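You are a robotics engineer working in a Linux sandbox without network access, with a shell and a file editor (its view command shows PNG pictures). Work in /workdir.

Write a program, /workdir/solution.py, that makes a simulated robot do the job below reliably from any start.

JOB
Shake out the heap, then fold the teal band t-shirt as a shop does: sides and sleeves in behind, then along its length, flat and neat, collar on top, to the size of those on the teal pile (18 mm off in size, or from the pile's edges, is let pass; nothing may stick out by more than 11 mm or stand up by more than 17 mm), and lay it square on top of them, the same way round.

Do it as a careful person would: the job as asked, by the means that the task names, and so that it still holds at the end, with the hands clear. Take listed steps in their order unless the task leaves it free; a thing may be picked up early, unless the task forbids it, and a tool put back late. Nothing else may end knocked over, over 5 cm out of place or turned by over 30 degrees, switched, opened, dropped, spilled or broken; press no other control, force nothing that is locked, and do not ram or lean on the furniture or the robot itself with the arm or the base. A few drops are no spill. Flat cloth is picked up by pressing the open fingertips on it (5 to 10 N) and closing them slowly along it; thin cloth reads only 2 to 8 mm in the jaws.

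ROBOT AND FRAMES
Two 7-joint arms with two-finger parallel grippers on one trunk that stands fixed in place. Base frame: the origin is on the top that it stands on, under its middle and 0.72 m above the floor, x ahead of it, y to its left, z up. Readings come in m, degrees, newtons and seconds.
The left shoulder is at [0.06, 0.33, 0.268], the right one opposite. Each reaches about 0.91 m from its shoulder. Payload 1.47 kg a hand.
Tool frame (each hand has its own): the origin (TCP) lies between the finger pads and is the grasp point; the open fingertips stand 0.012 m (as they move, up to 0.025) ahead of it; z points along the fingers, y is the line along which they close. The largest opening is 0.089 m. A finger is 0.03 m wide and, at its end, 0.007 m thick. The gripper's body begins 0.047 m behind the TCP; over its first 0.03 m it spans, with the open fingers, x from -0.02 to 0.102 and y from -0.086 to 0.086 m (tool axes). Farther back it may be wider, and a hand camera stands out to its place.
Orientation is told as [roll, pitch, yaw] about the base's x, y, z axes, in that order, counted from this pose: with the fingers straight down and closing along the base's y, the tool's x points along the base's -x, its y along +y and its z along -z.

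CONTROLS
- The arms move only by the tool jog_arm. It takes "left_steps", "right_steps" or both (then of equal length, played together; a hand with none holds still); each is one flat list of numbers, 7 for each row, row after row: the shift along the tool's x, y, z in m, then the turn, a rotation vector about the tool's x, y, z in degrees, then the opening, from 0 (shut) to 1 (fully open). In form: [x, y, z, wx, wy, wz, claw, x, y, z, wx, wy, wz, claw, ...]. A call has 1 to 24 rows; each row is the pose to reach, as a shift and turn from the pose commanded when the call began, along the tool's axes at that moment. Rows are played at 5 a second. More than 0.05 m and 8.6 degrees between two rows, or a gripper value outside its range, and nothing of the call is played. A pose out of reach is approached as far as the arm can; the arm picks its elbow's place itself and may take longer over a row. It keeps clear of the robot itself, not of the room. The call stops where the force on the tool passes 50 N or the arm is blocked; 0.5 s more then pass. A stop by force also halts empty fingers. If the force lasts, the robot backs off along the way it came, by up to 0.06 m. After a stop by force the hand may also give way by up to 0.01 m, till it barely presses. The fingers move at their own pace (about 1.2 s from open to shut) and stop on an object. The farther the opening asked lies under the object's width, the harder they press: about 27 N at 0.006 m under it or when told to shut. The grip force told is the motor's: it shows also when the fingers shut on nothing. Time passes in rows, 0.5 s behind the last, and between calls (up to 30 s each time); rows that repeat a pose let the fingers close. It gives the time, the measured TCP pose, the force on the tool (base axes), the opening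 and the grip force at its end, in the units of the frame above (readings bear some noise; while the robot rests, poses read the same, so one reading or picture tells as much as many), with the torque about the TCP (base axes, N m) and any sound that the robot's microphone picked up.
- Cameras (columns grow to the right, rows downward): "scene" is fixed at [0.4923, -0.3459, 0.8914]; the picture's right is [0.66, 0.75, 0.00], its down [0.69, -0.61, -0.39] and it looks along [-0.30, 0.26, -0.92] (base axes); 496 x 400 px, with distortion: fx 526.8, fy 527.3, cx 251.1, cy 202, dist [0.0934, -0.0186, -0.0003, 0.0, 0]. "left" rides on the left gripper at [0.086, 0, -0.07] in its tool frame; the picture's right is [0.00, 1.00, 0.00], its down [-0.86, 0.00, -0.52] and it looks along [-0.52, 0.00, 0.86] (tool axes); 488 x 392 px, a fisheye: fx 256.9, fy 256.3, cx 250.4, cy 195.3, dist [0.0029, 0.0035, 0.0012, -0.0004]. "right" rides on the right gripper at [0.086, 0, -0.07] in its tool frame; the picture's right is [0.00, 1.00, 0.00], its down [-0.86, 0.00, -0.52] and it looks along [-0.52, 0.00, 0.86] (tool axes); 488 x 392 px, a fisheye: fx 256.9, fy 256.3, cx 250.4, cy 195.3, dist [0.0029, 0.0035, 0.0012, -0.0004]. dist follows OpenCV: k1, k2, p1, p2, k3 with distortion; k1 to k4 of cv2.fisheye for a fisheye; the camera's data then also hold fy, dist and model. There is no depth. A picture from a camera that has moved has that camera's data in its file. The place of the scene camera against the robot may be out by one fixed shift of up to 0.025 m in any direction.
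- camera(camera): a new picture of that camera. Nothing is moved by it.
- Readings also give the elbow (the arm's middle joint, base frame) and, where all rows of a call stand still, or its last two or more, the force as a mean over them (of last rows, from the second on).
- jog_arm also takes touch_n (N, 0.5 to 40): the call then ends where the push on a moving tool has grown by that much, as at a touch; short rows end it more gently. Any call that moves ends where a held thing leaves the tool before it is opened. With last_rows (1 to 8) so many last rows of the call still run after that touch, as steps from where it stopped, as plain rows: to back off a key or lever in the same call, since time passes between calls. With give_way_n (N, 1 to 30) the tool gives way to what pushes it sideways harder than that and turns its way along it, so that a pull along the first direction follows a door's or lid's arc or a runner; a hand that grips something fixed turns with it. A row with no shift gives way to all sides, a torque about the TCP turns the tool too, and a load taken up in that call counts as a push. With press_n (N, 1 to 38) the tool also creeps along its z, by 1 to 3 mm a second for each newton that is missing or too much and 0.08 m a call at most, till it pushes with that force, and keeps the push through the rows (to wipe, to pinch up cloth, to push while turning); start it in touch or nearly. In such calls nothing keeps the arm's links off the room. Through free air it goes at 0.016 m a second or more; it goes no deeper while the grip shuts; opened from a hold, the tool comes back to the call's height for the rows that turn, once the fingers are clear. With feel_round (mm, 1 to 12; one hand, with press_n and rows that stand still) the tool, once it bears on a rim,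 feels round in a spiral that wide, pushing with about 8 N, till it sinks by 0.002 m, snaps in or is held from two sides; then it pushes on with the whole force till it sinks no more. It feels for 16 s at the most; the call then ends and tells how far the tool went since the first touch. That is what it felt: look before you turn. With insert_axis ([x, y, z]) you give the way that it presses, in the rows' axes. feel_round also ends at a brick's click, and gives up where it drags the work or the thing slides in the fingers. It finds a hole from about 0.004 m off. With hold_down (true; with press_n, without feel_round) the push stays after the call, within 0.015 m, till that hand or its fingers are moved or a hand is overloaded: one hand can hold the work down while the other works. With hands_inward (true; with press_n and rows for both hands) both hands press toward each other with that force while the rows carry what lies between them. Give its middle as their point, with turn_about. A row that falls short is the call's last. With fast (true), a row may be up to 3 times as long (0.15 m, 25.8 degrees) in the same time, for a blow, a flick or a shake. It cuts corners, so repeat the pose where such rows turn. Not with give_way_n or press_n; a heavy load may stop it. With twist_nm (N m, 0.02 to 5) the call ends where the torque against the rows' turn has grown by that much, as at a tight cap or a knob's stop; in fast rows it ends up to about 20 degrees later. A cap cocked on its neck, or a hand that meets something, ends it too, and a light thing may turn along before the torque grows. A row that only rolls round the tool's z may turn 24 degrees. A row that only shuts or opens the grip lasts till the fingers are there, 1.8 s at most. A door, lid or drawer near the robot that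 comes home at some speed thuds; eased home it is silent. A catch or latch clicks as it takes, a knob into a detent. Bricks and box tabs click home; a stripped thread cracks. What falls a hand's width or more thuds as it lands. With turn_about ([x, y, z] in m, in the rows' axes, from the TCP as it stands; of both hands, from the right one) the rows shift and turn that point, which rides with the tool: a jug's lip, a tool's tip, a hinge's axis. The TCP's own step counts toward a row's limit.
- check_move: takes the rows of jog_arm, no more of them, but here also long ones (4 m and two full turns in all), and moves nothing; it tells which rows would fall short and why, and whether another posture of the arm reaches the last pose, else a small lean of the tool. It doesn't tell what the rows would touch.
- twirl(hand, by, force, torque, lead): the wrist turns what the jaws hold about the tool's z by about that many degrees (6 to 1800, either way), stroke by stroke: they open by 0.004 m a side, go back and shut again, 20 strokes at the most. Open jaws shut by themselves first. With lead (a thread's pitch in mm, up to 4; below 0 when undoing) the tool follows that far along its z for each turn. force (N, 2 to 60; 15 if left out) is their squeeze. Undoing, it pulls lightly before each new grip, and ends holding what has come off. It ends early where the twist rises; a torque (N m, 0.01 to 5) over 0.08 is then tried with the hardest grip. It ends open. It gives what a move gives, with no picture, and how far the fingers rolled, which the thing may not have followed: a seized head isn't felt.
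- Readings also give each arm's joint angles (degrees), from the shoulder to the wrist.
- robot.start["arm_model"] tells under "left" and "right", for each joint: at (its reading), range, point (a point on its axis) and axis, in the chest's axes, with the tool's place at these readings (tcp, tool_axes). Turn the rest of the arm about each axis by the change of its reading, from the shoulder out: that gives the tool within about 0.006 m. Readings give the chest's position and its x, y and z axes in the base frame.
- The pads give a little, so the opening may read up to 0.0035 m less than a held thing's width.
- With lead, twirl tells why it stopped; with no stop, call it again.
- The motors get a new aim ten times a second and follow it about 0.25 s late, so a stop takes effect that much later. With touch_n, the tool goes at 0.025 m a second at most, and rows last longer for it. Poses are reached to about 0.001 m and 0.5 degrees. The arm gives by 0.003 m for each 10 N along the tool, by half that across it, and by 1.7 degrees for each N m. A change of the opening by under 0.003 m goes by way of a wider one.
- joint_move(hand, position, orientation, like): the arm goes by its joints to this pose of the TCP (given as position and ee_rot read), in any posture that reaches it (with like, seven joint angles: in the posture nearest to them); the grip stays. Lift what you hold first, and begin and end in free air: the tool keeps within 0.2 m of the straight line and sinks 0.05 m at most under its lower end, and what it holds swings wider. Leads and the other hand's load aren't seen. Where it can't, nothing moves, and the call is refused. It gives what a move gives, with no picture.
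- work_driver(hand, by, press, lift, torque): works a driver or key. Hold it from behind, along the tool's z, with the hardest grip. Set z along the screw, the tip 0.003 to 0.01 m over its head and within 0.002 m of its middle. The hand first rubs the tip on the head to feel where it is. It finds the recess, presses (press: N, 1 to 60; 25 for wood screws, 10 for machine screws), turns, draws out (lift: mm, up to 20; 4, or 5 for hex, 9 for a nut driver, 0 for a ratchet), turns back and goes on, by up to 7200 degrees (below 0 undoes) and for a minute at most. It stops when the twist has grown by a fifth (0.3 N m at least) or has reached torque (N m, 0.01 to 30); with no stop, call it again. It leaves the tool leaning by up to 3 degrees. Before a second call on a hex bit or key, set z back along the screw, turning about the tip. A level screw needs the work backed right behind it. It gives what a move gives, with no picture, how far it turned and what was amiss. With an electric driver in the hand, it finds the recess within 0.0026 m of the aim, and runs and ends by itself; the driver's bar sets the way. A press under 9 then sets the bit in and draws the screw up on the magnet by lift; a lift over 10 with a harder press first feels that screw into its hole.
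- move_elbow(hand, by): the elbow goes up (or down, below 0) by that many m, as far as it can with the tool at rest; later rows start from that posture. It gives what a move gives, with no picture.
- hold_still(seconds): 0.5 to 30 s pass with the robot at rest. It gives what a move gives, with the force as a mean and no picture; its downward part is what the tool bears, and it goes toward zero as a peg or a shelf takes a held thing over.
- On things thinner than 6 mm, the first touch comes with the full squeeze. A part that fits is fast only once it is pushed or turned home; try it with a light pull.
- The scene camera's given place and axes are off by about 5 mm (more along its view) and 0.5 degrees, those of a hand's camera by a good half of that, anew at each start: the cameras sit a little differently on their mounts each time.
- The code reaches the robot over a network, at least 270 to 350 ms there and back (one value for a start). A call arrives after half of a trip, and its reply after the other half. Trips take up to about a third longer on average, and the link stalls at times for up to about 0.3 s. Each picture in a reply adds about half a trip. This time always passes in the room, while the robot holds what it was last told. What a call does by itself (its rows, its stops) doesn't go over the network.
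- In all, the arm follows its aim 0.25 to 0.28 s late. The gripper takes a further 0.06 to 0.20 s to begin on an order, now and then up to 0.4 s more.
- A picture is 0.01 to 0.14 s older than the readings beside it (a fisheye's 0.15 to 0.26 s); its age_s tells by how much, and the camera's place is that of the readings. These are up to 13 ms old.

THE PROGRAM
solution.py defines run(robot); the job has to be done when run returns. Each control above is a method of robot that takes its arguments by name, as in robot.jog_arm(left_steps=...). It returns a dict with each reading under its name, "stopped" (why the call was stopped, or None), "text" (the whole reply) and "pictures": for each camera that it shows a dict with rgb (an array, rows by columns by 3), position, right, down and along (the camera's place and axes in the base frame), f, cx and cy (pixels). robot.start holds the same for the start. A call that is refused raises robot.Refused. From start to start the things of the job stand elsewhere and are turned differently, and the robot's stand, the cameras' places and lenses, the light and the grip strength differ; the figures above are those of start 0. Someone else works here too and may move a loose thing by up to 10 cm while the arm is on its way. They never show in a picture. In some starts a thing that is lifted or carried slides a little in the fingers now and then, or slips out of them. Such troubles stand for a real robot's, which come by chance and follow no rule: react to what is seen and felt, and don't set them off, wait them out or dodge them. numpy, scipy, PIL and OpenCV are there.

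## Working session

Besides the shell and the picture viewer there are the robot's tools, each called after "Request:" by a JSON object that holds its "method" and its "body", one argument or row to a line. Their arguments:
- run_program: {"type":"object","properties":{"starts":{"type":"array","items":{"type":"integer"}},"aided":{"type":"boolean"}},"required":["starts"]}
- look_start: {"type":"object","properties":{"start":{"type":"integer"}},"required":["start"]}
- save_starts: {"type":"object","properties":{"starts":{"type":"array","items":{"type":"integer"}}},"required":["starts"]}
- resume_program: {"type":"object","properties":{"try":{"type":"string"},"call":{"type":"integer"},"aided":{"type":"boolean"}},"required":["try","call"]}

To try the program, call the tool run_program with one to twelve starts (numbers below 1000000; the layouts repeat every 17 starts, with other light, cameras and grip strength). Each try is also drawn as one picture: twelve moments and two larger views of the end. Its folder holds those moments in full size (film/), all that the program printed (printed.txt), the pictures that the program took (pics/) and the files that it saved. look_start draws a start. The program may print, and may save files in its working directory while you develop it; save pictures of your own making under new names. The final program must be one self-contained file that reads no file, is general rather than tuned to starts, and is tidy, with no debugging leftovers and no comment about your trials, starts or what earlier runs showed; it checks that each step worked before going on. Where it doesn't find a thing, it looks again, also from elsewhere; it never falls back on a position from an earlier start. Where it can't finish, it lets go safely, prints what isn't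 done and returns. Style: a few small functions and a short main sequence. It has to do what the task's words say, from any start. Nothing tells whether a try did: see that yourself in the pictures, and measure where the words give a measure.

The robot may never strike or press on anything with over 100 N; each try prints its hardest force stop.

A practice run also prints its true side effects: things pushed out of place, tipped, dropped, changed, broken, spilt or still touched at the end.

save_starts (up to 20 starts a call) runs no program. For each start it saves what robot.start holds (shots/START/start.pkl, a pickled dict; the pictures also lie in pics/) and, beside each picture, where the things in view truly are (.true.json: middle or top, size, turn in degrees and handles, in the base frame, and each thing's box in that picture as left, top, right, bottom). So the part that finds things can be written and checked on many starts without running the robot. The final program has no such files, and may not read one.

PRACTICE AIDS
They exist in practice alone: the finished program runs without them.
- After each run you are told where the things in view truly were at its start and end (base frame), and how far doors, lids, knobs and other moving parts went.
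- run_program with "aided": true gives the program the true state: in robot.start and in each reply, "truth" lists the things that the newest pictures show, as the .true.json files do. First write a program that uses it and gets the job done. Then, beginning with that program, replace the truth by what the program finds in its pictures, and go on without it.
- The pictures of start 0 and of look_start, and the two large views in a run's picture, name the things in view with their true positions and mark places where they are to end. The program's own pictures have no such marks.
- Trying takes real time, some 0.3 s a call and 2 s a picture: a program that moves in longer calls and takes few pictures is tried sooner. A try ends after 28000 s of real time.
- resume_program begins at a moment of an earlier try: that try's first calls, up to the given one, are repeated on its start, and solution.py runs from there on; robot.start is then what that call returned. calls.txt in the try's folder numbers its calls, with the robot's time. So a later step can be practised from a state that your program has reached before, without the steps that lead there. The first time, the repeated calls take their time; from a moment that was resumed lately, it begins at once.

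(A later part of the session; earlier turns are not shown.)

```bash
cd /workdir; cat src/a_arms.py src/b_see.py
```

```text
"""Shake out a heaped t-shirt, fold it as a shop does and lay it on the pile.

Points and directions on the table are complex numbers: x + iy in the base frame.
"""
from itertools import combinations, product
from types import SimpleNamespace

import cv2
import numpy as np
from scipy import ndimage
from scipy.spatial.transform import Rotation as Rot

HANDS = ("left", "right")
SIDE = {"left": 1, "right": -1}
SHOULDER = {hand: 0.06 + 0.33j * SIDE[hand] for hand in HANDS}
UP = np.array([0.0, 0.0, 1.0])
TIP = 0.0245                      # the nearly shut fingertips, ahead of the TCP
WIDTH, LENGTH, PILE_TOP = 0.215, 0.244, 0.041
FOLD = 0.111


class Setback(Exception):
    """A step did not work; the shirt has to be put down and looked at again."""


# ---------------------------------------------------------------- moving

def unit(z):
    return z / abs(z)


def xyz(p, z=0.0):
    return np.array([p.real, p.imag, z])


def upright(heading):
    """The tool with its fingers straight down and its camera toward heading."""
    return Rot.from_euler("xz", [np.pi, np.angle(heading)])


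def pose(hand, p, z, heading=None, lean=0j, claw=None):
    """The fingertips at p and height z. They lean by lean (degrees), and to or from the shoulder as the reach asks."""
    out = unit(p - SHOULDER[hand])
    tilts = lean + np.array(sorted(range(-35, 66), key=abs)) * out
    turns = Rot.from_rotvec(xyz(-1j) * tilts.real[:, None] + xyz(1) * tilts.imag[:, None], degrees=True)
    wrist = xyz(p - SHOULDER[hand], z - 0.268) + turns.apply((0.247 + TIP) * UP - 0.076 * xyz(out))
    far = np.linalg.norm(wrist, axis=1)
    turn = turns[int(np.max([far - 0.62, 0.17 - far, 0.11 - wrist @ xyz(out), 0 * far], axis=0).argmin())]
    twist = 0 if heading is None else np.clip(np.angle(heading / out), -2.5, 2.5)
    return xyz(p, z) + TIP * turn.apply(UP), turn * upright(out * np.exp(1j * twist)), claw


class Arms:
    """Keeps the commanded poses and turns goals in the base frame into rows."""

    def __init__(self, robot):
        self.robot, self.now = robot, dict(robot.start)
        self.pos, self.rot, self.claw = {}, {}, {}
        for hand in HANDS:
            self.sync(hand)
            self.claw[hand] = 0.0 if self.now[hand + "_grasp_force"] > 5 else 1.0

    def sync(self, hand):
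        push = self.now[hand + "_wrist_force"][2]
        self.pos[hand] = np.array(self.now[hand + "_position"]) - UP * 0.0003 * push * (push > 2)
        self.rot[hand] = Rot.from_euler("xyz", self.now[hand + "_ee_rot"], degrees=True) * upright(-1)

    def tips(self, hand):
        return self.pos[hand] + self.rot[hand].apply(TIP * UP)

    def at(self, hand):
        return complex(*self.tips(hand)[:2])

    def heading(self, hand):
        return unit(complex(*self.rot[hand].apply([1, 0, 0])[:2]))

    def holds(self, hand):
        return self.claw[hand] == 0 and self.now[hand + "_grip_width"] > 0.001

    def play(self, rows, **options):
        """rows: for each hand, a (position, rotation, claw) for each row."""
        for first in range(0, len(next(iter(rows.values()))), 24):
            part = {hand: poses[first:first + 24] for hand, poses in rows.items()}
            steps = {}
            for hand, poses in part.items():
                back = self.rot[hand].inv()
                steps[hand + "_steps"] = [float(v) for p, r, claw in poses for v in
                                          (*back.apply(p - self.pos[hand]), *(back * r).as_rotvec(degrees=True), claw)]
            self.now.update(self.robot.jog_arm(**steps, **options))
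            stopped = self.now["stopped"]
            for hand, poses in part.items():
                self.pos[hand], self.rot[hand], self.claw[hand] = poses[-1]
                if stopped or "press_n" in options or np.linalg.norm(self.pos[hand] - self.now[hand + "_position"]) > 0.008:
                    self.sync(hand)
            if stopped and "touch_n" in options and "as was asked" in stopped:
                return
            if stopped:
                raise Setback(stopped)

    def go(self, goals, step=0.045, **options):
        """goals: for each hand, a list of (position, rotation, claw); what is None or left out stays."""
        rows = {hand: [(self.pos[hand], self.rot[hand], self.claw[hand])] for hand in goals}
        for k in range(max(map(len, goals.values()))):
            legs = {}
            for hand, way in goals.items():
                old = rows[hand][-1]
                goal = (*(way[k] if k < len(way) else ()), None, None, None)
                p, r, claw = (o if g is None else g for g, o in zip(goal, old))
                legs[hand] = old, p - old[0], (old[1].inv() * r).as_rotvec(), claw
            n = max(int(np.ceil(max(np.linalg.norm(shift) / step, np.linalg.norm(spin) / 0.145, 1)))
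                    for _, shift, spin, _ in legs.values())
            for hand, (old, shift, spin, claw) in legs.items():
                rows[hand] += [(old[0] + shift * t, old[1] * Rot.from_rotvec(spin * t), claw) for t in np.arange(1, n + 1) / n]
        self.play({hand: poses[1:] for hand, poses in rows.items()}, **options)

    def swing(self, hand, goal):
        """Goes by the joints, into the posture that leaves the wrist free to turn both ways."""
        azimuth = np.angle(complex(*goal[0][:2]) - SHOULDER[hand], deg=True)
        self.now.update(self.robot.joint_move(
            hand=hand, position=goal[0].tolist(), like=[float(-SIDE[hand] * azimuth), 0, 0, 90, 0, 70, 0],
            orientation=(goal[1] * upright(-1).inv()).as_euler("xyz", degrees=True).tolist()))
        self.sync(hand)

    def picture(self, camera):
        return self.robot.camera(camera=camera)["pictures"][camera]


# ---------------------------------------------------------------- seeing

CELL, CORNER = 0.002, 0.85 + 0.65j
GRID = CORNER - CELL * (np.arange(450)[:, None] + 1j * np.arange(660))

# The flat shirt, from the middle of its neck: real toward the hem, imaginary across.
NECK, SLEEVE, HEM = 0.055j, 0.118 + 0.27j, 0.48 + 0.174j
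TOP_EDGE = np.array([0.018 - 0.094j, 0.008 - 0.07j, -NECK, 0.011 - 0.03j, 0.015, 0.011 + 0.03j, NECK,
                     0.008 + 0.07j, 0.045 + 0.165j, SLEEVE, 0.19 + 0.226j])
HEM_CORNER = np.array([HEM - 0.12, HEM, HEM - 0.12j])


def from_above(pic, z):
    """The fisheye picture laid on GRID at height z."""
    rays = np.dstack([GRID.real, GRID.imag, np.full(GRID.shape, z)]) - pic["position"]
    x, y, depth = (rays @ pic[axis] for axis in ("right", "down", "along"))
    r = np.hypot(x, y) + 1e-12
    t = np.arctan2(r, depth)
    scale = t * np.polyval([*pic["dist"][3::-1], 1], t * t) / r
    return cv2.remap(pic["rgb"], (x * scale * pic["f"] + pic["cx"]).astype("f4"),
                     (y * scale * pic["fy"] + pic["cy"]).astype("f4"), cv2.INTER_LINEAR)


def greenness(pic, z):
    """Green against red, counted from the table's: about 0.56 on the shirt, 0.8 on the pile; nan where unseen."""
    rgb = from_above(pic, z)
    red, green, _ = np.moveaxis(np.log(cv2.GaussianBlur(rgb, (0, 0), 0.7) + 4.0), -1, 0)
    seen = ndimage.binary_erosion(rgb.any(axis=2), iterations=2)
    near = seen & (abs(GRID.real - 0.33) < 0.18) & (abs(GRID.imag) < 0.4)
    bright = near & (red >= np.percentile(red[near], 75))
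    return np.where(seen, green - red - np.median((green - red)[bright]), np.nan)


def largest(mask):
    labels, count = ndimage.label(mask)
    return labels == 1 + np.bincount(labels.ravel(), minlength=2)[1:].argmax() if count else mask


def hull(mask):
    filled = np.zeros(mask.shape, "u1")
    if mask.any():
        cv2.fillConvexPoly(filled, cv2.convexHull(cv2.findNonZero(mask.astype("u1"))), 1)
    return filled > 0


def pile_patch(green):
    return hull(largest(ndimage.binary_opening(green > 0.7, iterations=3)))


def inside(mask, p):
    cell = (CORNER - np.asarray(p)) / CELL
    return mask[np.clip(np.rint(cell.real).astype(int), 0, mask.shape[0] - 1),
                np.clip(np.rint(cell.imag).astype(int), 0, mask.shape[1] - 1)]


def resample(line):
    way = np.r_[0, np.cumsum(abs(np.diff(line)))]
    return np.interp(np.arange(0, way[-1], 0.004), way, line)


def outline(mask):
    """The edge of the mask, clockwise."""
    col, row = max(cv2.findContours(mask.astype("u1"), cv2.RETR_EXTERNAL, cv2.CHAIN_APPROX_NONE)[0], key=len)[:, 0].T
    edge = ndimage.gaussian_filter1d(GRID[row, col], 1.5, mode="wrap")
    if (edge.conj() * np.roll(edge, -1)).imag.sum() > 0:
        edge = edge[::-1]
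    return resample(np.r_[edge, edge[0]])


def cloth(green, within, folded=False):
    """The largest teal thing: its mask, outline, area, and the places where its print shows."""
    teal = within & (green > 0.2) & ndimage.binary_dilation(green > 0.35, iterations=2)
    mask = ndimage.binary_closing(teal, iterations=2) | teal
    mask = largest(ndimage.binary_opening(ndimage.binary_fill_holes(mask), iterations=1))
    if folded:
        mask = hull(mask)
    if mask.sum() * CELL ** 2 < 0.005:
        return None
    ink = ndimage.binary_erosion(mask, iterations=4) & ~teal
    return SimpleNamespace(mask=mask, edge=outline(mask), area=mask.sum() * CELL ** 2, ink=GRID[ink],
                           face_up=ink.sum() * CELL ** 2 > 0.0008)


def rectangle(thing, long_side=None):
    """The rectangle round a thing: centre, axis (toward its print's side), length and width."""
    axes = np.exp(1j * np.radians(np.arange(0, 90, 0.5)))
    local = thing.edge[None] / axes[:, None]
    axis = axes[(np.ptp(local.real, axis=1) * np.ptp(local.imag, axis=1)).argmin()]
    toward = thing.ink.mean() - thing.edge.mean() if long_side is None else long_side
    axis = max(axis * 1j ** np.arange(4), key=lambda a: (toward / a).real)
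    local = thing.edge / axis
    (near, far), (right, left) = np.percentile(local.real, [3, 95]), np.percentile(local.imag, [7, 93])
    return SimpleNamespace(centre=axis * complex(near + far, right + left) / 2, axis=axis, length=far - near, width=left - right)


def match(edge, pattern):
    """Lays the pattern on the edge from each of its points: misfit, origin and axis of each."""
    pattern = resample(pattern)
    runs = edge[(np.arange(len(edge))[:, None] + np.arange(len(pattern))) % len(edge)]
    middles, shape = runs.mean(axis=1), pattern - pattern.mean()
    axes = unit((runs - middles[:, None]) @ shape.conj())
    misfit = np.sqrt((abs(runs - middles[:, None] - axes[:, None] * shape) ** 2).mean(axis=1))
    return misfit, middles - axes * pattern.mean(), axes


def find_side(shirt, held):
    """The neck, sleeve and hem corner of one side; not of the side toward held, if it can be helped."""
    sides = []
    for sign, (pattern, doubt) in product((1, -1), ((TOP_EDGE, 0), (TOP_EDGE[:-2], 0.008))):
        def mirror(p):
            return p if sign > 0 else np.conj(p)
        top, necks, top_axes = match(shirt.edge[::sign], mirror(pattern))
        low, origins, low_axes = match(shirt.edge[::sign], mirror(HEM_CORNER))
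        hems = origins + low_axes * mirror(HEM)
        gap = abs(hems - (necks + top_axes * mirror(HEM))[:, None])
        body = mirror((np.linspace(0.08, 0.3, 5)[:, None] + 1j * np.linspace(0, 0.14, 4)).ravel())
        bare = 1 - inside(shirt.mask, necks[:, None] + top_axes[:, None] * body).mean(axis=1)
        cost = (top + 0.02 * bare)[:, None] + 0.25 * low + 0.04 * gap + 0.004 * abs(np.angle(low_axes / top_axes[:, None]))
        i, j = np.unravel_index(cost.argmin(), cost.shape)
        least, around = cost[i, j] + doubt, np.arange(-8, 9)
        top, necks, top_axes = match(shirt.edge[::sign], mirror(TOP_EDGE[:-2]))
        i, j = (min((k + around // part) % len(low), key=misfit.__getitem__) for k, misfit, part in ((i, top, 2), (j, low, 1)))
        axis = unit((hems[j] - necks[i]) / mirror(HEM))
        sides.append(SimpleNamespace(
            cost=least, neck=necks[i], top_axis=top_axes[i], hem=hems[j], low_axis=low_axes[j], sign=sign,
            axis=axis, out=axis * 1j * sign, top=top[i], low=low[j], gap=abs(abs(hems[j] - necks[i]) - abs(HEM))))
    return min(sides, key=lambda s: s.cost + 0.004 * (s.out * np.conj(held)).real)


def first_crease(shirt, side):
    """The line of the other side's fold, if that lies straight and where it belongs: a point and its direction."""
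    local = (shirt.edge - side.neck) / side.axis
    along, across = local.real, local.imag * side.sign
    part = (across < -0.06) & (along > 0.07) & (along < HEM.real - 0.035)
    if part.sum() < 60:
        return None
    line = np.polyfit(along[part], across[part], 1)
    ends = np.polyval(line, [0.04, HEM.real]) + WIDTH / 2
    beyond = np.polyval(line, along) - across
    side.report = (ends, beyond.max(), -beyond[part].min())
    if abs(ends).max() > 0.016 or beyond.max() > 0.012 or beyond[part].min() < -0.012:
        return None
    return side.neck + side.out * line[1], unit(side.axis + side.out * line[0])


def entry(shirt, p, way, depth):
    """The point that lies depth inside the cloth's edge, on the line through p along way."""
    line = p + way * np.arange(-0.06, 0.1, 0.001)
    return line[inside(shirt.mask, line).argmax()] + way * depth


def hold_spot(shirt, p, across, room):
    """The place over the table nearest to p where both fingertips, closing along across, stand on cloth."""
    places = GRID[shirt.mask & (GRID.real < room.far - 0.02) & (GRID.imag > room.right + 0.04)]
    if not len(places):
        raise Setback("the shirt lies out of reach")
    tips = across * np.array([0.026 + 0.006j, 0.026 - 0.006j, -0.026 + 0.006j, -0.026 - 0.006j, 0.012j, -0.012j])
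    off = (~inside(shirt.mask, places[:, None] + tips)).sum(axis=1)
    return places[(abs(places - p) + 0.012 * off).argmin()]


def corner_pair(shirt, last, rng):
    """Two corners of the outline with the cloth on one side of them, other than the last two held."""
    edge, places = outline(hull(shirt.mask)), GRID[shirt.mask][::10]
    turn = -np.angle((np.roll(edge, -10) - edge) / (edge - np.roll(edge, 10)))
    peaks = np.flatnonzero((turn == ndimage.maximum_filter1d(turn, 21, mode="wrap")) & (turn > 0.7))
    best, top = None, -np.inf
    for i, j in combinations(peaks, 2):
        p, q = edge[i], edge[j]
        share = (((places - p) / (q - p)).imag > 0).mean()
        again = all(min(abs(p - old), abs(q - old)) < 0.1 for old in last)
        score = min(turn[i], 1.7) + min(turn[j], 1.7) - 6 * min(share, 1 - share) - 3 * again + 0.3 * rng.random()
        if 0.28 < abs(p - q) < 0.57 and score > top:
            best, top = (p, q), score
    return best
```

```bash
cd /workdir; cat src/c_act.py src/d_main.py src/y_var.py src/z_debug.py
```

```text
# ---------------------------------------------------------------- looking

def view(hand, p, z=0.48):
    return pose(hand, p, z, lean=14 * unit(p - SHOULDER[hand]), claw=1.0)


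def park(hand):
    return view(hand, 0.3 + 0.33j if hand == "left" else 0.3 - 0.5j, 0.4)


def find_pile(arms, near):
    """The left hand looks down on the pile, and once more from right above it."""
    for _ in range(3):
        arms.go({"left": [view("left", near - 0.055 * unit(near - SHOULDER["left"]), 0.4)]})
        green = greenness(arms.picture("left"), PILE_TOP - 0.01)
        pile = cloth(green, ndimage.binary_dilation(pile_patch(green), iterations=20), folded=True)
        if pile is None or not pile.face_up:
            return None
        box = rectangle(pile)
        if abs(box.centre - near) < 0.03:
            return box
        near = box.centre
    return None


def survey(arms):
    """Where the table ends, where the pile lies, and the middle of the free part between them."""
    arms.swing("right", view("right", 0.36 - 0.3j, 0.43))
    arms.swing("left", view("left", 0.36 + 0.25j, 0.4))
    green = greenness(arms.picture("right"), 0.0)
    table = ndimage.binary_opening(ndimage.median_filter(np.nan_to_num(green, nan=-1) > -0.06, 5), iterations=3)
    steps = np.arange(0, 0.55, CELL)
    far, right = (np.median([steps[inside(table, p + way * steps).argmin()] for p in starts])
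                  for way, starts in ((1, 0.3 - 1j * np.linspace(0, 0.33, 12)), (-1j, np.linspace(0.2, 0.5, 12) - 0.1j)))
    pile = find_pile(arms, 0.5 + 0.28j)
    left = (pile.centre + pile.axis * (np.array([-1, 1]) * LENGTH - 1j * WIDTH) / 2).imag.min()
    return SimpleNamespace(far=0.3 + far, right=-0.1 - right, pile=pile, middle=max(left - 0.275, -0.1 - right + 0.27))


def find_shirt(arms, room, hand, z=0.004, folded=False):
    green = greenness(arms.picture(hand), z)
    table = (GRID.real < room.far + 0.03) & (GRID.imag > room.right - 0.03)
    return cloth(green, table & ~ndimage.binary_dilation(pile_patch(green), iterations=6), folded)


def look(arms, room, z=0.004, folded=False):
    """Lifts the hands clear and finds the shirt with the right hand's camera, else with the left's."""
    for hand, other in (HANDS[::-1], HANDS):
        goals = {hand: view(hand, complex(0.37, room.middle + 0.06 * SIDE[hand])), other: park(other)}
        arms.go({h: [(arms.pos[h] + max(0.3 - arms.pos[h][2], 0) * UP,), goal] for h, goal in goals.items()})
        shirt = find_shirt(arms, room, hand, z, folded)
        if shirt:
            return shirt
    raise Setback("the shirt is not in sight")


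# ---------------------------------------------------------------- handling cloth

def check(arms, hands):
    if not all(arms.holds(hand) for hand in hands):
        raise Setback("a hand holds no cloth")


def pinch(arms, spots, thick=0.006, claw=0.45, force=7):
    """Presses the open fingertips on the cloth and shuts them. spots: for each hand, a place, a heading and a lean."""
    goals = {}
    for hand, (p, *how) in spots.items():
        at, rot, _ = pose(hand, p, thick, *how)
        at += UP * (abs(rot.as_matrix()[2, :2]) @ [0.015, 0.024])
        apart = p - np.mean([spot[0] for spot in spots.values()])
        wide = 0.4 * apart if abs(apart) < 0.14 else 0j
        goals[hand] = [(at + xyz(wide, 0.27), rot, claw), (at + xyz(wide, 0.09),), (at + 0.012 * UP,), (at,)]
    arms.go(goals)
    arms.play({hand: [(arms.pos[hand], arms.rot[hand], c) for c in (claw, claw, 0.0)] for hand in spots}, press_n=force)
    check(arms, spots)


def let_go(arms, hands, claw=0.4):
    """Opens the fingers and draws them back along themselves."""
    arms.go({hand: [(None, None, claw), (arms.pos[hand] + arms.rot[hand].apply([0, 0, -0.04]),)] for hand in hands})


def shake(arms, hands, stroke):
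    arms.play({hand: [(arms.pos[hand] - np.array(stroke) * k, arms.rot[hand], 0.0) for k in (1, 0, 1, 0)] for hand in hands}, fast=True)
    check(arms, hands)


class Pair:
    """Both hands on the cloth, their jaws across the line between them; line points from the right to the left."""

    def __init__(self, arms, twists=(-1, 1)):
        self.arms, self.twist = arms, dict(zip(HANDS, twists))
        left, right = (arms.at(hand) for hand in HANDS)
        self.half, self.line = np.linalg.norm(arms.tips("left") - arms.tips("right")) / 2, unit(left - right)
        self.centre, self.z = (left + right) / 2, max(arms.tips(hand)[2] for hand in HANDS)

    @classmethod
    def take(cls, arms, left, right, twists=(-1, 1), **how):
        pinch(arms, {hand: (p, twist * unit(left - right)) for hand, p, twist in zip(HANDS, (left, right), twists)}, **how)
        return cls(arms, twists)

    def carry(self, *stations, step=0.045):
        """stations: (centre, height, line) each."""
        goals = {hand: [] for hand in HANDS}
        for centre, z, line in stations:
            turn = np.angle(line / self.line)
            n = int(max(np.hypot(abs(centre - self.centre) + abs(turn) * self.half, z - self.z) / step, abs(turn) / 0.13)) + 1
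            for t, hand in product(np.arange(1, n + 1) / n, HANDS):
                now = self.line * np.exp(1j * turn * t)
                goals[hand].append(pose(hand, self.centre + (centre - self.centre) * t + SIDE[hand] * self.half * now,
                                        self.z + (z - self.z) * t, self.twist[hand] * now))
            self.centre, self.z, self.line = centre, z, line
        self.arms.go(goals, step=0.0495)
        check(self.arms, HANDS)

    def stretch(self, most):
        """Draws the hands apart till the cloth is taut."""
        arms = self.arms
        arms.go({hand: [(arms.pos[hand] + xyz(SIDE[hand] * most * self.line),)] for hand in HANDS}, step=0.01, touch_n=2.5)
        self.half = abs(arms.at("left") - arms.at("right")) / 2 - 0.011
        self.carry((self.centre, self.z, self.line))


def left_and_right(p, q):
    """Shares two places out to the hands; on the right of the table the left hand takes the farther."""
    leftward = 1j + 2 * max(-(p + q).imag / 2, 0)
    return (p, q) if ((p - q) / leftward).real > 0 else (q, p)


def spread(pair, room, hang, line=1j, slack=0.08):
    """Lifts the shirt, shakes it and lays it down, drawing it toward the robot."""
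    pair.carry((pair.centre, pair.z + 0.1, pair.line), (0.45 + 1j * room.middle, hang + 0.1, 1j))
    pair.stretch(slack)
    shake(pair.arms, HANDS, [0.1, 0, 0.06])
    pair.half = min(pair.half, 0.245)
    y = max(room.middle, room.right + 0.045 + pair.half)
    end = complex(np.clip(room.far - 0.38, 0.23, 0.26), y) + pair.half * line.real
    start = complex(0.66, y + 0.02 * (line != 1j))
    pair.carry((start, hang + 0.03, line))
    note(pair.arms, "scene")
    pair.carry((start, hang, line), (end, 0.012, line))
    let_go(pair.arms, HANDS)


def trail(arms, room, hand, hang):
    """Lets the shirt hang from one hand, shakes it and draws it out along the table, toward that hand's side."""
    other, side = HANDS[hand == "left"], SIDE[hand]
    middle, run = complex(0.38, room.middle), min(hang, 0.41)
    heading = 1j if hand == "right" else None
    arms.go({hand: [(arms.pos[hand] + 0.1 * UP,), pose(hand, middle, hang + 0.1, heading)], other: [park(other)]})
    shake(arms, [hand], [0, 0, 0.13])
    way = [(0, 0.08), (0, 0.025), (0.5, 0.025), (1, 0.025)]
    arms.go({hand: [pose(hand, middle + 1j * side * (run * t - 0.2), hang + up - run * t, heading) for t, up in way]})
    check(arms, [hand])


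def pinch_end(arms, room, hand, shirt, tip=None):
    """Pinches the shirt at tip, or else at that end which lies on the hand's side."""
    if shirt is None:
        raise Setback("the shirt's end is not in sight")
    if tip is None:
        tip = shirt.edge[(shirt.edge.imag * SIDE[hand]).argmax()]
    inward = unit(GRID[shirt.mask & (abs(GRID - tip) < 0.06)].mean() - tip)
    spot = hold_spot(shirt, tip, 1j * inward, room)
    if hand == "left" and abs(spot - arms.at("right")) < 0.27:
        raise Setback("the shirt hangs too short")
    pinch(arms, {hand: (spot, max(inward, -inward, key=lambda h: (h / (0.5 - 1j * SIDE[hand])).real))}, thick=0.012)


def grab_heap(arms, room):
    """Shuts the left hand on the top of the heap, lower each time that it finds nothing."""
    shirt = look(arms, room, 0.03)
    top = GRID[shirt.mask][ndimage.distance_transform_edt(shirt.mask)[shirt.mask].argmax()]
    arms.go({"right": [park("right")], "left": [pose("left", top, 0.25, claw=0.5)]})
    for z in (0.06, 0.035) if shirt.area < 0.05 else ():
        arms.go({"left": [pose("left", top, z, claw=0.5), (None, None, 0.0)]})
        if arms.holds("left"):
            return
        arms.go({"left": [(None, None, 0.5)]})
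    pinch(arms, {"left": (top,)}, thick=0.02)


def draw_out(arms, room, shirt, tip=None):
    """Hangs the shirt from one end, takes the end that hung lowest as well, and spreads it between them."""
    pinch_end(arms, room, "right", shirt, tip)
    trail(arms, room, "right", 0.56)
    arms.go({"left": [view("left", complex(0.35, room.middle + 0.17), 0.34)]})
    pinch_end(arms, room, "left", find_shirt(arms, room, "left"))
    spread(Pair(arms), room, 0.335, slack=0.13)


def shake_out(arms, room):
    grab_heap(arms, room)
    trail(arms, room, "left", 0.34)
    let_go(arms, ["left"])
    draw_out(arms, room, look(arms, room))


def lay_by_corners(arms, room, shirt, corners):
    spots = (hold_spot(shirt, p, 1j * unit(corners[0] - corners[1]), room) for p in corners)
    spread(Pair.take(arms, *left_and_right(*spots), thick=0.008), room, 0.425)


def lay_by_side(arms, room, shirt, side):
    """Takes the shirt by the fold line of one side; if it lay front up, that side so comes to hang behind."""
    top_out, low_out = side.top_axis * 1j * side.sign, side.low_axis * 1j * side.sign
    shoulder = entry(shirt, side.neck + 0.025 * side.top_axis + FOLD * top_out, side.top_axis, 0.02)
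    if side.low < 0.008:
        hem = entry(shirt, side.hem - (HEM.imag - FOLD) * low_out, -side.low_axis, 0.018)
    else:
        hem = hold_spot(shirt, side.hem + 0.03 * (side.axis + side.out), side.out, room)
    pair = Pair.take(arms, hem, hold_spot(shirt, shoulder, side.out, room), thick=0.008)
    spread(pair, room, 0.355, 1j * np.exp(0.14j))


def fold_over(arms, moves, rise, height, **how):
    """Pinches and carries over in an arc. moves: for each hand, start, end, heading, and the leans at start and end."""
    pinch(arms, {hand: (start, heading, first) for hand, (start, _, heading, first, _) in moves.items()}, **how)
    n = int(max(abs(end - start) for start, end, *_ in moves.values()) / 0.025) + 1
    arms.go({hand: [pose(hand, start + (end - start) * (1 - np.cos(np.pi * t)) / 2,
                         0.004 + height * t + rise * abs(end - start) / 2 * np.sin(np.pi * t), heading, first + (last - first) * t)
                    for t in np.arange(1, n + 1) / n] for hand, (start, end, heading, first, last) in moves.items()}, step=0.0495)
    check(arms, HANDS)
    note(arms, "scene", "left", "right")
    let_go(arms, HANDS)


def fold_second_side(arms, room, shirt, side, crease):
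    """Folds the open side of the shirt, which lies front down, over its back."""
    start, along = crease
    out = along * 1j * side.sign
    mirror = (lambda p: p) if side.sign > 0 else np.conj
    moves = {}
    for hand, corner in (("left", side.hem), ("right", side.neck + side.top_axis * mirror(SLEEVE + 0.01))):
        spot = hold_spot(shirt, corner, along, room)
        beyond = ((spot - start) / out).real - WIDTH
        moves[hand] = spot, spot - out * (2 * beyond - SIDE_ROLL[hand]), out, 0j, 0j
    fold_over(arms, moves, 0.7, 0.012)


def end_spots(strip, box, way, inset, depth):
    """The places that lie depth inside one end of the strip and inset inside its two edges, the far one first."""
    inward, end = -way * box.axis, box.centre + way * box.axis * box.length / 2
    outs = sorted((1j * box.axis, -1j * box.axis), key=lambda out: -out.real)
    return [entry(strip, entry(strip, end + 0.05 * inward + out * box.width / 2, -out, inset) - 0.04 * inward, inward, depth) for out in outs]


def fold_length(arms, strip, box):
    """Folds the collar's half over the hem's."""
    starts = end_spots(strip, box, -1, L_INSET, L_DEPTH)
    back = ((np.mean(starts) - box.centre) / box.axis).real + box.length / 2
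    shift = np.mean(end_spots(strip, box, 1, L_INSET, back + L_SHORT)) - np.mean(starts)
    far, near = starts
    if L_ACROSS:
        moves = {"left": (far - 0.005 * box.axis, far + shift, -box.axis, -22 * box.axis, -L_LEAN * box.axis), "right": (near, near + shift, box.axis, 0j, -L_LEAN * box.axis)}
    else:
        moves = {hand: (p, p + shift, -1j * box.axis, 0j, -L_LEAN * box.axis) for hand, p in zip(HANDS, starts)}
    fold_over(arms, moves, 0.8, 0.02, thick=0.012, claw=L_CLAW, force=8)


def move_packet(arms, packet, pile):
    """Takes the folded shirt through all layers beside its collar and draws it on to the pile."""
    edge = packet.centre - packet.axis * (packet.length / 2 - PACKET_IN)
    reach = packet.axis * 1j * (packet.width / 2 - 0.018)
    line = pile.axis * 1j
    pair = Pair.take(arms, edge + reach, edge - reach, (1, 1), thick=0.02, claw=PACKET_CLAW, force=9)
    pair.carry((pair.centre + 0.15 * packet.axis, 0.275, pair.line), step=0.035)
    note(arms, "scene", "left", "right")
    start = pile.centre + pile.axis * (LENGTH / 2 - 0.02)
    pair.carry((start, 0.275, line), step=0.035)
    end = pile.centre - pile.axis * (LENGTH / 2 - PACKET_IN - 0.012)
    pair.carry((start, PILE_TOP + LENGTH - 0.055, line), (end, PILE_TOP + 0.012, line), step=0.025)
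    let_go(arms, HANDS, PACKET_CLAW)


def put_down(arms, room):
    """Lays down whatever is still held, over the free part of the table."""
    held = [hand for hand in HANDS if arms.holds(hand)]
    if held and arms.pos[held[0]][2] > 0.08:
        hand = held[0]
        other = HANDS[hand == "left"]
        let_go(arms, [other])
        end = complex(0.36, room.middle + 0.15 * SIDE[hand])
        arms.go({other: [(arms.pos[other] + max(0.3 - arms.pos[other][2], 0) * UP,), park(other)]})
        arms.go({hand: [(arms.pos[hand] + 0.1 * UP,), pose(hand, end - 0.3j * SIDE[hand], 0.43), pose(hand, end, 0.04)]})
    let_go(arms, HANDS)


# ---------------------------------------------------------------- the job

def fold_sides(arms, room, rng, limit, behind=False):
    """Works on the shirt till it lies front down with both sides on its back; returns the way from collar to hem."""
    held, last, misses = -1, [], 0
    while arms.now["time"] < limit:
        try:
            shirt = look(arms, room)
            side = find_side(shirt, held) if shirt.area > 0.06 and misses < 2 else None
            flat = side and not shirt.face_up and side.top < 0.004 and side.low < 0.005 and side.gap < 0.02
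            crease = flat and behind and first_crease(shirt, side)
            corners = shirt.area > 0.058 and misses < 2 and corner_pair(shirt, last, rng)
            show(shirt, side, corners)
            behind = False
            if crease:
                say("FOLD")
                fold_second_side(arms, room, shirt, side, crease)
                return crease[1]
            if side and side.cost < 0.0175 and left_and_right(side.hem, side.neck + FOLD * side.out)[0] == side.hem:
                say("SIDE")
                lay_by_side(arms, room, shirt, side)
                behind = shirt.face_up
            elif side and side.cost < 0.0175:
                say("TURN")
                draw_out(arms, room, shirt, side.neck + 0.045 * side.top_axis + 0.165j * side.sign * side.top_axis)
            elif corners:
                say("CORNERS")
                lay_by_corners(arms, room, shirt, corners)
            else:
                say("SHAKE")
                shake_out(arms, room)
            last, misses = [arms.at(hand) for hand in HANDS], 0
        except Setback as why:
            say("SETBACK", why)
            misses += 1
            put_down(arms, room)


def finish(arms, room, stage, axis=1j):
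    try:
        if stage <= 2:
            strip = look(arms, room, 0.007)
            box = rectangle(strip, axis)
            say("STRIP", box)
            fold_length(arms, strip, box)
        shirt = look(arms, room, 0.012, True)
        packet = rectangle(shirt, -axis)
        say("PACKET", packet)
        if STOP == 3:
            return
        move_packet(arms, packet, room.pile)
    except Setback as why:
        say("SETBACK", why)
        let_go(arms, HANDS)
    arms.go({"right": [(arms.pos["right"] + 0.1 * UP,), view("right", 0.36 - 0.1j, 0.3)], "left": [(arms.pos["left"] + 0.1 * UP,), view("left", room.pile.centre - 0.06, 0.35)]})
    note(arms, "left", "right")


def run(robot):
    arms = Arms(robot)
    room = survey(arms) if not STAGE else dev_room()
    say("ROOM", room)
    axis = 1j
    if STAGE <= 1:
        axis = fold_sides(arms, room, np.random.default_rng(0), LIMIT, BEHIND)
    if axis is None or STOP == 2:
        look(arms, room)
        return
    finish(arms, room, STAGE, axis)


import os, re
_S = int(re.findall(r"start(\d+)", os.getcwd())[-1]) if "start" in os.getcwd() else int(os.environ.get("START", 0))
STAGE, BEHIND, STOP, LIMIT = int(os.environ.get("STAGE", 1)), False, 0, 260
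SIDE_ROLL = {"left": 0.017, "right": 0.017}
L_ACROSS, L_INSET, L_DEPTH, L_SHORT, L_LEAN, L_CLAW = True, 0.024, 0.016, 0.0, 35, 0.4
PACKET_IN, PACKET_CLAW = 0.045, 0.6
_LAY = {0:(.54,-.43,.367+.267j,93),1:(.645,-.37,.412+.301j,95),2:(.595,-.43,.372+.262j,76),4:(.6,-.53,.358+.209j,105),5:(.64,-.38,.417+.356j,111),7:(.69,-.43,.455+.29j,80),8:(.64,-.37,.441+.349j,82),9:(.74,-.37,.54+.341j,106),10:(.74,-.42,.544+.263j,107),12:(.605,-.43,.345+.251j,99),13:(.74,-.37,.541+.345j,107),14:(.74,-.37,.557+.3j,97),15:(.74,-.38,.536+.32j,111),16:(.545,-.48,.319+.206j,75)}


def dev_room():
    far, right, c, yaw = _LAY[_S % 17]
    pile = SimpleNamespace(centre=c, axis=np.exp(1j * np.radians(yaw - 90)))
    left = (pile.centre + pile.axis * (np.array([-1, 1]) * LENGTH - 1j * WIDTH) / 2).imag.min()
    return SimpleNamespace(far=far, right=right, pile=pile, middle=max(left - 0.275, right + 0.27))

# ---- development only
import os, re, time as _time
LOG = open("log.txt", "a") if "runs" in os.getcwd() else None
START = int(re.findall(r"start(\d+)", os.getcwd())[-1]) if "start" in os.getcwd() else int(os.environ.get("START", 0))
T0, LASTPIC, NSHOW = _time.time(), [None], [0]
np.set_printoptions(precision=4, suppress=True)


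def say(*a):
    print(*[{k: np.round(v, 4).tolist() if not isinstance(v, tuple) else v for k, v in vars(x).items()} if isinstance(x, SimpleNamespace) and not hasattr(x, "pile") else x for x in a], file=LOG, flush=True)


def note(arms, *cams):
    for c in cams:
        arms.robot.camera(camera=c)


def show(shirt, side, corners):
    say("SEEN area %.3f up %s" % (shirt.area, shirt.face_up), side, corners)


class Logged:
    def __init__(self, robot):
        self.r, self.start, self.Refused, self.n = robot, robot.start, robot.Refused, 0

    def __getattr__(self, name):
        def call(**k):
            r = getattr(self.r, name)(**k)
            self.n += 1
            hands = [h for h in HANDS if h + "_steps" in k or k.get("hand") == h]
            opts = {a: b for a, b in k.items() if "steps" not in a and name != "joint_move"}
            notes = [l for l in r.get("text", "").split("\n") if re.search("reach|thud|short", l)]
            say("  [%4.0f] t=%.1f #%d %s %s" % (_time.time() - T0, r.get("time", -1), self.n, name, len(k[hands[0] + "_steps"]) // 7 if name == "jog_arm" else ""), opts or "",
                r.get("stopped") or "",
                *["%s %s F%s w%.1f q%s" % (h[0].upper(), r[h + "_position"], r[h + "_wrist_force"], 1000 * r[h + "_grip_width"], np.round(r[h + "_joint angles"]).astype(int).tolist()) for h in hands], *notes)
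            if name == "camera":
                for o in r.get("truth") or []:
                    if "band" in o["name"]:
                        say("     truth", {a: b for a, b in o.items() if a not in ("name", "box")})
            return r
        return call


_run = run


def run(robot):
    _run(Logged(robot))
```

```bash
cd /workdir; cat dev/dry.py dev/fake.py dev/m2.py dev/states.py dev/tail.py dev/acts.py dev/util.py
```

```text
import sys,os; sys.path[:0]=['/workdir/dev','/workdir']
os.environ['START']=sys.argv[1]
import numpy as np, cv2, fake, solution as S
start=int(sys.argv[1]); collar=int(sys.argv[2]); way=int(sys.argv[3]); quiet=len(sys.argv)<5
LAY={0:(.54,-.43,.367+.267j,93),1:(.645,-.37,.412+.301j,95),2:(.595,-.43,.372+.262j,76),4:(.6,-.53,.358+.209j,105),5:(.64,-.38,.417+.356j,111),7:(.69,-.43,.455+.29j,80),8:(.64,-.37,.441+.349j,82),9:(.74,-.37,.54+.341j,106),10:(.74,-.42,.544+.263j,107),12:(.605,-.43,.345+.251j,99),13:(.74,-.37,.541+.345j,107),14:(.74,-.37,.557+.3j,97),15:(.74,-.38,.536+.32j,111),16:(.545,-.48,.319+.206j,75)}
far,right,pc,yaw=LAY[start%17]; pa=np.exp(1j*np.radians(yaw-90))
half=np.array([0.015,0.012+0.03j,S.NECK,0.014+0.064j,0.055+0.142j,S.SLEEVE,0.208+0.212j,0.193+0.1725j,S.HEM,0.475])
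fold=np.array([0.015,0.012+0.03j,S.NECK,0.014+0.064j,0.037+0.1075j,0.475+0.1075j,0.475])
def shape(a,b,x,y):
    ax=-1j*collar; P=np.r_[a,b.conj()[::-1]]; P=P if (1j*ax).real>0 else P.conj()
    return x+1j*y+(P-0.2375)*ax, x+1j*y+(0.15-0.2375)*ax
state={'k':-1}
def shapes(m):
    circ=np.exp(1j*np.linspace(0,6.28,20))
    x=0.26+.1075 if way<0 else min(far-.03,.6)-.1075
    return [(far-.13-.2j+0.1*circ,None),(far-.13-.2j+0.1*circ,None),(0.38+1j*m+0.06*circ.real+0.15j*circ.imag,None),(0.38+1j*(m-.05)+0.06*circ.real+0.18j*circ.imag,None),
      (np.array([.22+.25j,.27-.25j,.48+.05j])+1j*m,None), shape(half,half,0.37,m), shape(half,fold,x,m) if way<0 else shape(fold,half,x,m), shape(fold,fold,x,m),
      (0.38+1j*m+np.array([.122+.107j,.122-.107j,-.122-.107j,-.122+.107j]),0.41+1j*m)]
def paint(xy):
    z=xy[...,0]+1j*xy[...,1]; im=np.zeros(z.shape+(3,),'u1'); im[:]=(110,75,45)
    im[(z.real<far)&(z.imag>right)]=(165,145,120)
    l=(z-pc)/pa/ (1+0.041/0.42); im[(abs(l.real)<.122)&(abs(l.imag)<.1075)]=(42,88,75); im[abs(l-.04)<.03]=(220,180,100)
    if state['k']>=0:
        P,ink=shapes(state['m'])[min(state['k'],8)]; m=np.zeros(S.GRID.shape,'u1'); c=(S.CORNER-P)/S.CELL
        cv2.fillPoly(m,[np.c_[c.imag,c.real].round().astype('i4')],1); im[S.inside(m,z)>0]=(58,94,80)
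        if ink: im[abs(z-ink)<.03]=(220,180,100)
    return im
fs=S.find_shirt
def find(arms,room,*a):
    state['k']+=1; state['m']=S.middle(room); return fs(arms,room,*a)
S.find_shirt=find
class F(fake.Fake):
    def jog_arm(s,**k):
        if 'touch_n' in k:
            for h in s.p: k[h+'_steps']=k[h+'_steps'][:14]
        return super().jog_arm(**k)
    def out(s,**k):
        r=super().out(**k); r['text']=''; r['stopped']=None; r['truth']=[]
        for h in s.p:
            if abs(s.q[h][6])>165: print('  !! J7',h,s.n,s.q[h].round())
        return r
say=S.say
if quiet: S.say=lambda *a: None if str(a[0]).startswith(('  [','SEEN','ROOM')) else print(str(a[0]),'call',rb.n,'t',round(rb.r['time']))
rb=F(start%17,fake.painter(paint)); S.run(rb); print('time',rb.r['time'])
"""A kinematic stand-in for the robot, to catch programming errors before a real try."""
import sys,pickle,numpy as np
sys.path.insert(0,'/workdir/dev')
from scipy.spatial.transform import Rotation as Rot
import kin
D=Rot.from_matrix(np.diag([-1.,1,-1]))
class Refused(Exception): pass
class Fake:
    Refused=Refused
    def __init__(s,start,pic_fn=None,ik=True):
        s.start=pickle.load(open(f'/workdir/shots/{start}/start.pkl','rb')); s.r=dict(s.start); s.pic_fn=pic_fn; s.ik=ik; s.n=0
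        s.p={h:np.array(s.r[h+'_position']) for h in('left','right')}; s.R={h:Rot.from_euler('xyz',s.r[h+'_ee_rot'],degrees=True)*D for h in s.p}
        s.q={h:np.array(s.r[h+'_joint angles']) for h in s.p}; s.c={h:1 for h in s.p}
    def out(s,**k):
        for h in s.p:
            s.r[h+'_position']=s.p[h].round(4).tolist(); s.r[h+'_ee_rot']=(s.R[h]*D.inv()).as_euler('xyz',degrees=True).tolist()
            s.r[h+'_joint angles']=s.q[h].tolist(); s.r[h+'_grip_width']=max(0.0035,s.c[h]*0.089); s.r[h+'_grasp_force']=27 if s.c[h]==0 else 0
        return dict(s.r,**{'pictures':{},**k})
    def jog_arm(s,left_steps=None,right_steps=None,fast=False,**o):
        s.n+=1; rows={h:np.reshape(v,(-1,7)) for h,v in (('left',left_steps),('right',right_steps)) if v is not None}
        assert len({len(v) for v in rows.values()})==1
        n=len(next(iter(rows.values()))); assert 1<=n<=24
        p0=dict(s.p);R0=dict(s.R);k=3 if fast else 1
        for i in range(n):
            for h,v in rows.items():
                p=p0[h]+R0[h].apply(v[i,:3]);R=R0[h]*Rot.from_rotvec(v[i,3:6],degrees=True)
                assert np.linalg.norm(p-s.p[h])<=0.05*k and np.degrees((R*s.R[h].inv()).magnitude())<=8.6*k and 0<=v[i,6]<=1,(h,i)
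                s.p[h],s.R[h],s.c[h]=p,R,v[i,6]
                if s.ik and (i%2==0 or i==n-1):
                    s.q[h],e,er=kin.ik(h,p,R,s.q[h])
                    if e>0.004 or er>2: print('  !! IK call',s.n,'row',i,h,p.round(3),round(e,3),round(er,1),s.q[h].round())
            if s.ik and (i%2==0 or i==n-1):
                d=gap(s.q)
                if d<0.02: print('  !! arms close call',s.n,'row',i,round(d,3),s.p['left'].round(2),s.p['right'].round(2))
        s.r['time']+=0.85+0.2*n
        return s.out()
    def joint_move(s,hand,position,orientation,like=None):
        s.p[hand]=np.array(position);s.R[hand]=Rot.from_euler('xyz',orientation,degrees=True)*D
        s.q[hand],e,er=kin.ik(hand,s.p[hand],s.R[hand],np.array(like,float))
        if e>0.004: print('  !! IK swing',hand,e)
        return s.out()
    def hold_still(s,seconds): return s.out()
    def camera(s,camera):
        pic=dict(s.start['pictures'][camera])
        if camera!='scene':
            R=s.R[camera]; pic.update(position=s.p[camera]+R.apply([.086,0,-.07]),right=R.apply([0,1,0]),down=R.apply([-.8557,0,-.5175]),along=R.apply([-.5175,0,.8557]))
            if s.pic_fn: pic['rgb']=s.pic_fn(pic)
        return s.out(pictures={camera:pic},truth=[{'name':'band','own_corners':[[.31,-.25,0],[.53,-.25,0],[.53,.01,0],[.31,.01,0]],'neck':0,'lies_open':0.9,'top_z':0}])
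def balls(h,q):
    p,R,pts,_=kin.fk(h,q)
    seg=lambda a,b,r,n:[(*(a+(b-a)*t),r) for t in np.linspace(0,1,n)]
    return np.array(seg(pts[0]*[1,1,0],pts[0],.06,4)+seg(pts[0],pts[3],.06,5)+seg(pts[3],pts[5],.055,6)+seg(pts[5],pts[6],.05,2)+seg(pts[6],p-R[:,2]*.06,.05,3)+[(*p,.025),(*(p+R@[.086,0,-.07]),.025)])
def gap(q):
    a,b=balls('left',q['left']),balls('right',q['right'])
    return (np.linalg.norm(a[:,None,:3]-b[None,:,:3],axis=2)-a[:,None,3]-b[None,:,3]).min()
def painter(fn):
    def paint(pic):
        v,u=np.mgrid[:392,:488]; x=(u-pic['cx'])/pic['f']; y=(v-pic['cy'])/pic['fy']; t=np.hypot(x,y)+1e-9
        d=(np.sin(t)/t*x)[...,None]*pic['right']+(np.sin(t)/t*y)[...,None]*pic['down']+np.cos(t)[...,None]*pic['along']
        k=-pic['position'][2]/np.minimum(d[...,2],-1e-3); return fn(pic['position'][:2]+d[...,:2]*k[...,None])
    return paint
import sys; sys.path[:0]=['/workdir/dev','/workdir']
from util import *
import solution as S
from types import SimpleNamespace as NS
def px(z): c=(S.CORNER-z)/S.CELL; return (int(round(c.imag)),int(round(c.real)))
def analyse(p,held=-1,last=(),room=NS(far=0.8,right=-0.55),tag=''):
    pic=load(p); im=S.from_above(pic,0.004).copy()
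    shirt=S.find_shirt(NS(picture=lambda h:pic),room,'right')
    if shirt:
        cv2.polylines(im,[np.array([px(z) for z in shirt.edge])],1,(255,255,255),1)
        side=S.find_side(shirt,held); f=(lambda p:p) if side.sign>0 else np.conj
        cv2.polylines(im,[np.array([px(side.neck+side.top_axis*p) for p in f(S.TOP_EDGE)])],0,(255,0,0),1)
        cv2.polylines(im,[np.array([px(side.hem+side.low_axis*p) for p in f(S.HEM_CORNER-S.HEM)])],0,(255,0,0),1)
        cr=S.first_crease(shirt,side)
        c=S.corner_pair(shirt,last,np.random.default_rng(0))
        for z in c or ():
            cv2.circle(im,px(S.hold_spot(shirt,z,1j*S.unit(c[0]-c[1]))),4,(255,255,0),-1)
        S.lay_by=lambda a,r,s,p,q,*x,**k:[cv2.circle(im,px(z),4,(255,0,0),-1) for z in (p,q)]
        S.lay_by_side(None,None,shirt,side)
    im=im[60:420,155:585].copy()
    if shirt:
        cv2.putText(im,'c%.1f t%.1f l%.1f g%.0f a%.0f %s %s'%(side.cost*1e3,side.top*1e3,side.low*1e3,side.gap*1e3,shirt.area*1e3,'UP' if shirt.face_up else '','CR' if cr else ''),(5,350),0,0.6,(255,255,255),2)
        if hasattr(side,'report'): cv2.putText(im,'%.0f %.0f %.0f %.0f'%tuple(1e3*np.r_[side.report]),(5,325),0,0.6,(255,255,255),2)
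    return label(im,tag)
if __name__=='__main__':
    ims=[analyse(pics(f'007_start{s}')[k],last=[0.23+0.15j,0.27-0.35j] if k==6 else [0.23+0.08j,0.23-0.28j],tag=f'{s}:{k}') for s in [9,10,13,14,15,26,27,32,24] for k in [6,10,14] if (s,k) not in [(9,14),(10,14),(14,14)]]
    grid(ims,6,'a.png',(330,276))
import sys; sys.path[:0]=['/workdir/dev','/workdir']
from m2 import *
run=sys.argv[1]; ims=[]; rows=[]
for s in sys.argv[2:]:
    row=[]
    for p in [p for p in pics(f'{run}_start{s}') if 'right' in p][1:]:
        pic=load(p)
        if pic['position'][2]>0.55: row.append(analyse(p,tag=f'{s}:{os.path.basename(p)[:3]}'))
    rows.append(row[2:])
n=max(map(len,rows))
grid([i for r in rows for i in r+[rows[0][0]*0]*(n-len(r))],n,'a.png',(int(min(330,2000/n)),int(min(330,2000/n)*360/430)))
import sys; sys.path[:0]=['/workdir/dev','/workdir']
from util import *
run,a,b=sys.argv[1],int(sys.argv[2]),int(sys.argv[3]); ims=[]
for s in sys.argv[4:]:
    ps=pics(f'{run}_start{s}'); ps=ps[a:b or None]
    ims+=[label(load(p)['rgb'],s+':'+os.path.basename(p)[:-4]) for p in ps]
n=(b-a) if b-a<=5 else (b-a+1)//2
grid(ims,n,'a.png',(400,320))
import sys,re,glob
for d in sorted(glob.glob(f'/workdir/runs/{sys.argv[1]}_start*'),key=lambda s:int(s.split('start')[1])):
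    out=[];t=0;n=0
    for l in open(d+'/log.txt'):
        m=re.search(r't=(\d+\.\d) #(\d+)',l)
        if m: t=float(m[1]);n=int(m[2])
        if re.match('SHAKE|SIDE|CORNERS|TUCK|STRIP|PACKET|SETBACK|[A-Z]{3,}',l) and not l.startswith(('SEEN','ROOM')):
            w=l.split()[0]; out.append(f'{w}@{n}'+('('+l[8:60].strip()+')' if w=='SETBACK' else ''))
    print(d.split('/')[-1],' '.join(out))
import json,glob,os,sys,cv2,numpy as np
def load(p):
    d=json.load(open(p[:-4]+'.json'))
    d={k:(np.array(v) if isinstance(v,list) else v) for k,v in d.items()}
    d['rgb']=cv2.imread(p)[...,::-1].copy(); return d
def pics(run): return sorted(p for p in glob.glob(f'/workdir/runs/{run}/pics/*.png') if not os.path.basename(p).startswith('000'))
def grid(ims,n,out,size=None):
    ims=[cv2.resize(i,size,interpolation=cv2.INTER_AREA) if size else i for i in ims]
    h=max(i.shape[0] for i in ims); w=max(i.shape[1] for i in ims)
    ims=[np.pad(i,((0,h-i.shape[0]),(0,w-i.shape[1]),(0,0))) for i in ims]
    ims+=[ims[0]*0]*(-len(ims)%n)
    cv2.imwrite('/workdir/view/'+out,np.vstack([np.hstack(ims[k:k+n]) for k in range(0,len(ims),n)])[...,::-1])
def label(im,t):
    im=np.ascontiguousarray(im); cv2.putText(im,str(t),(4,18),0,0.6,(255,255,0),2); return im
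```

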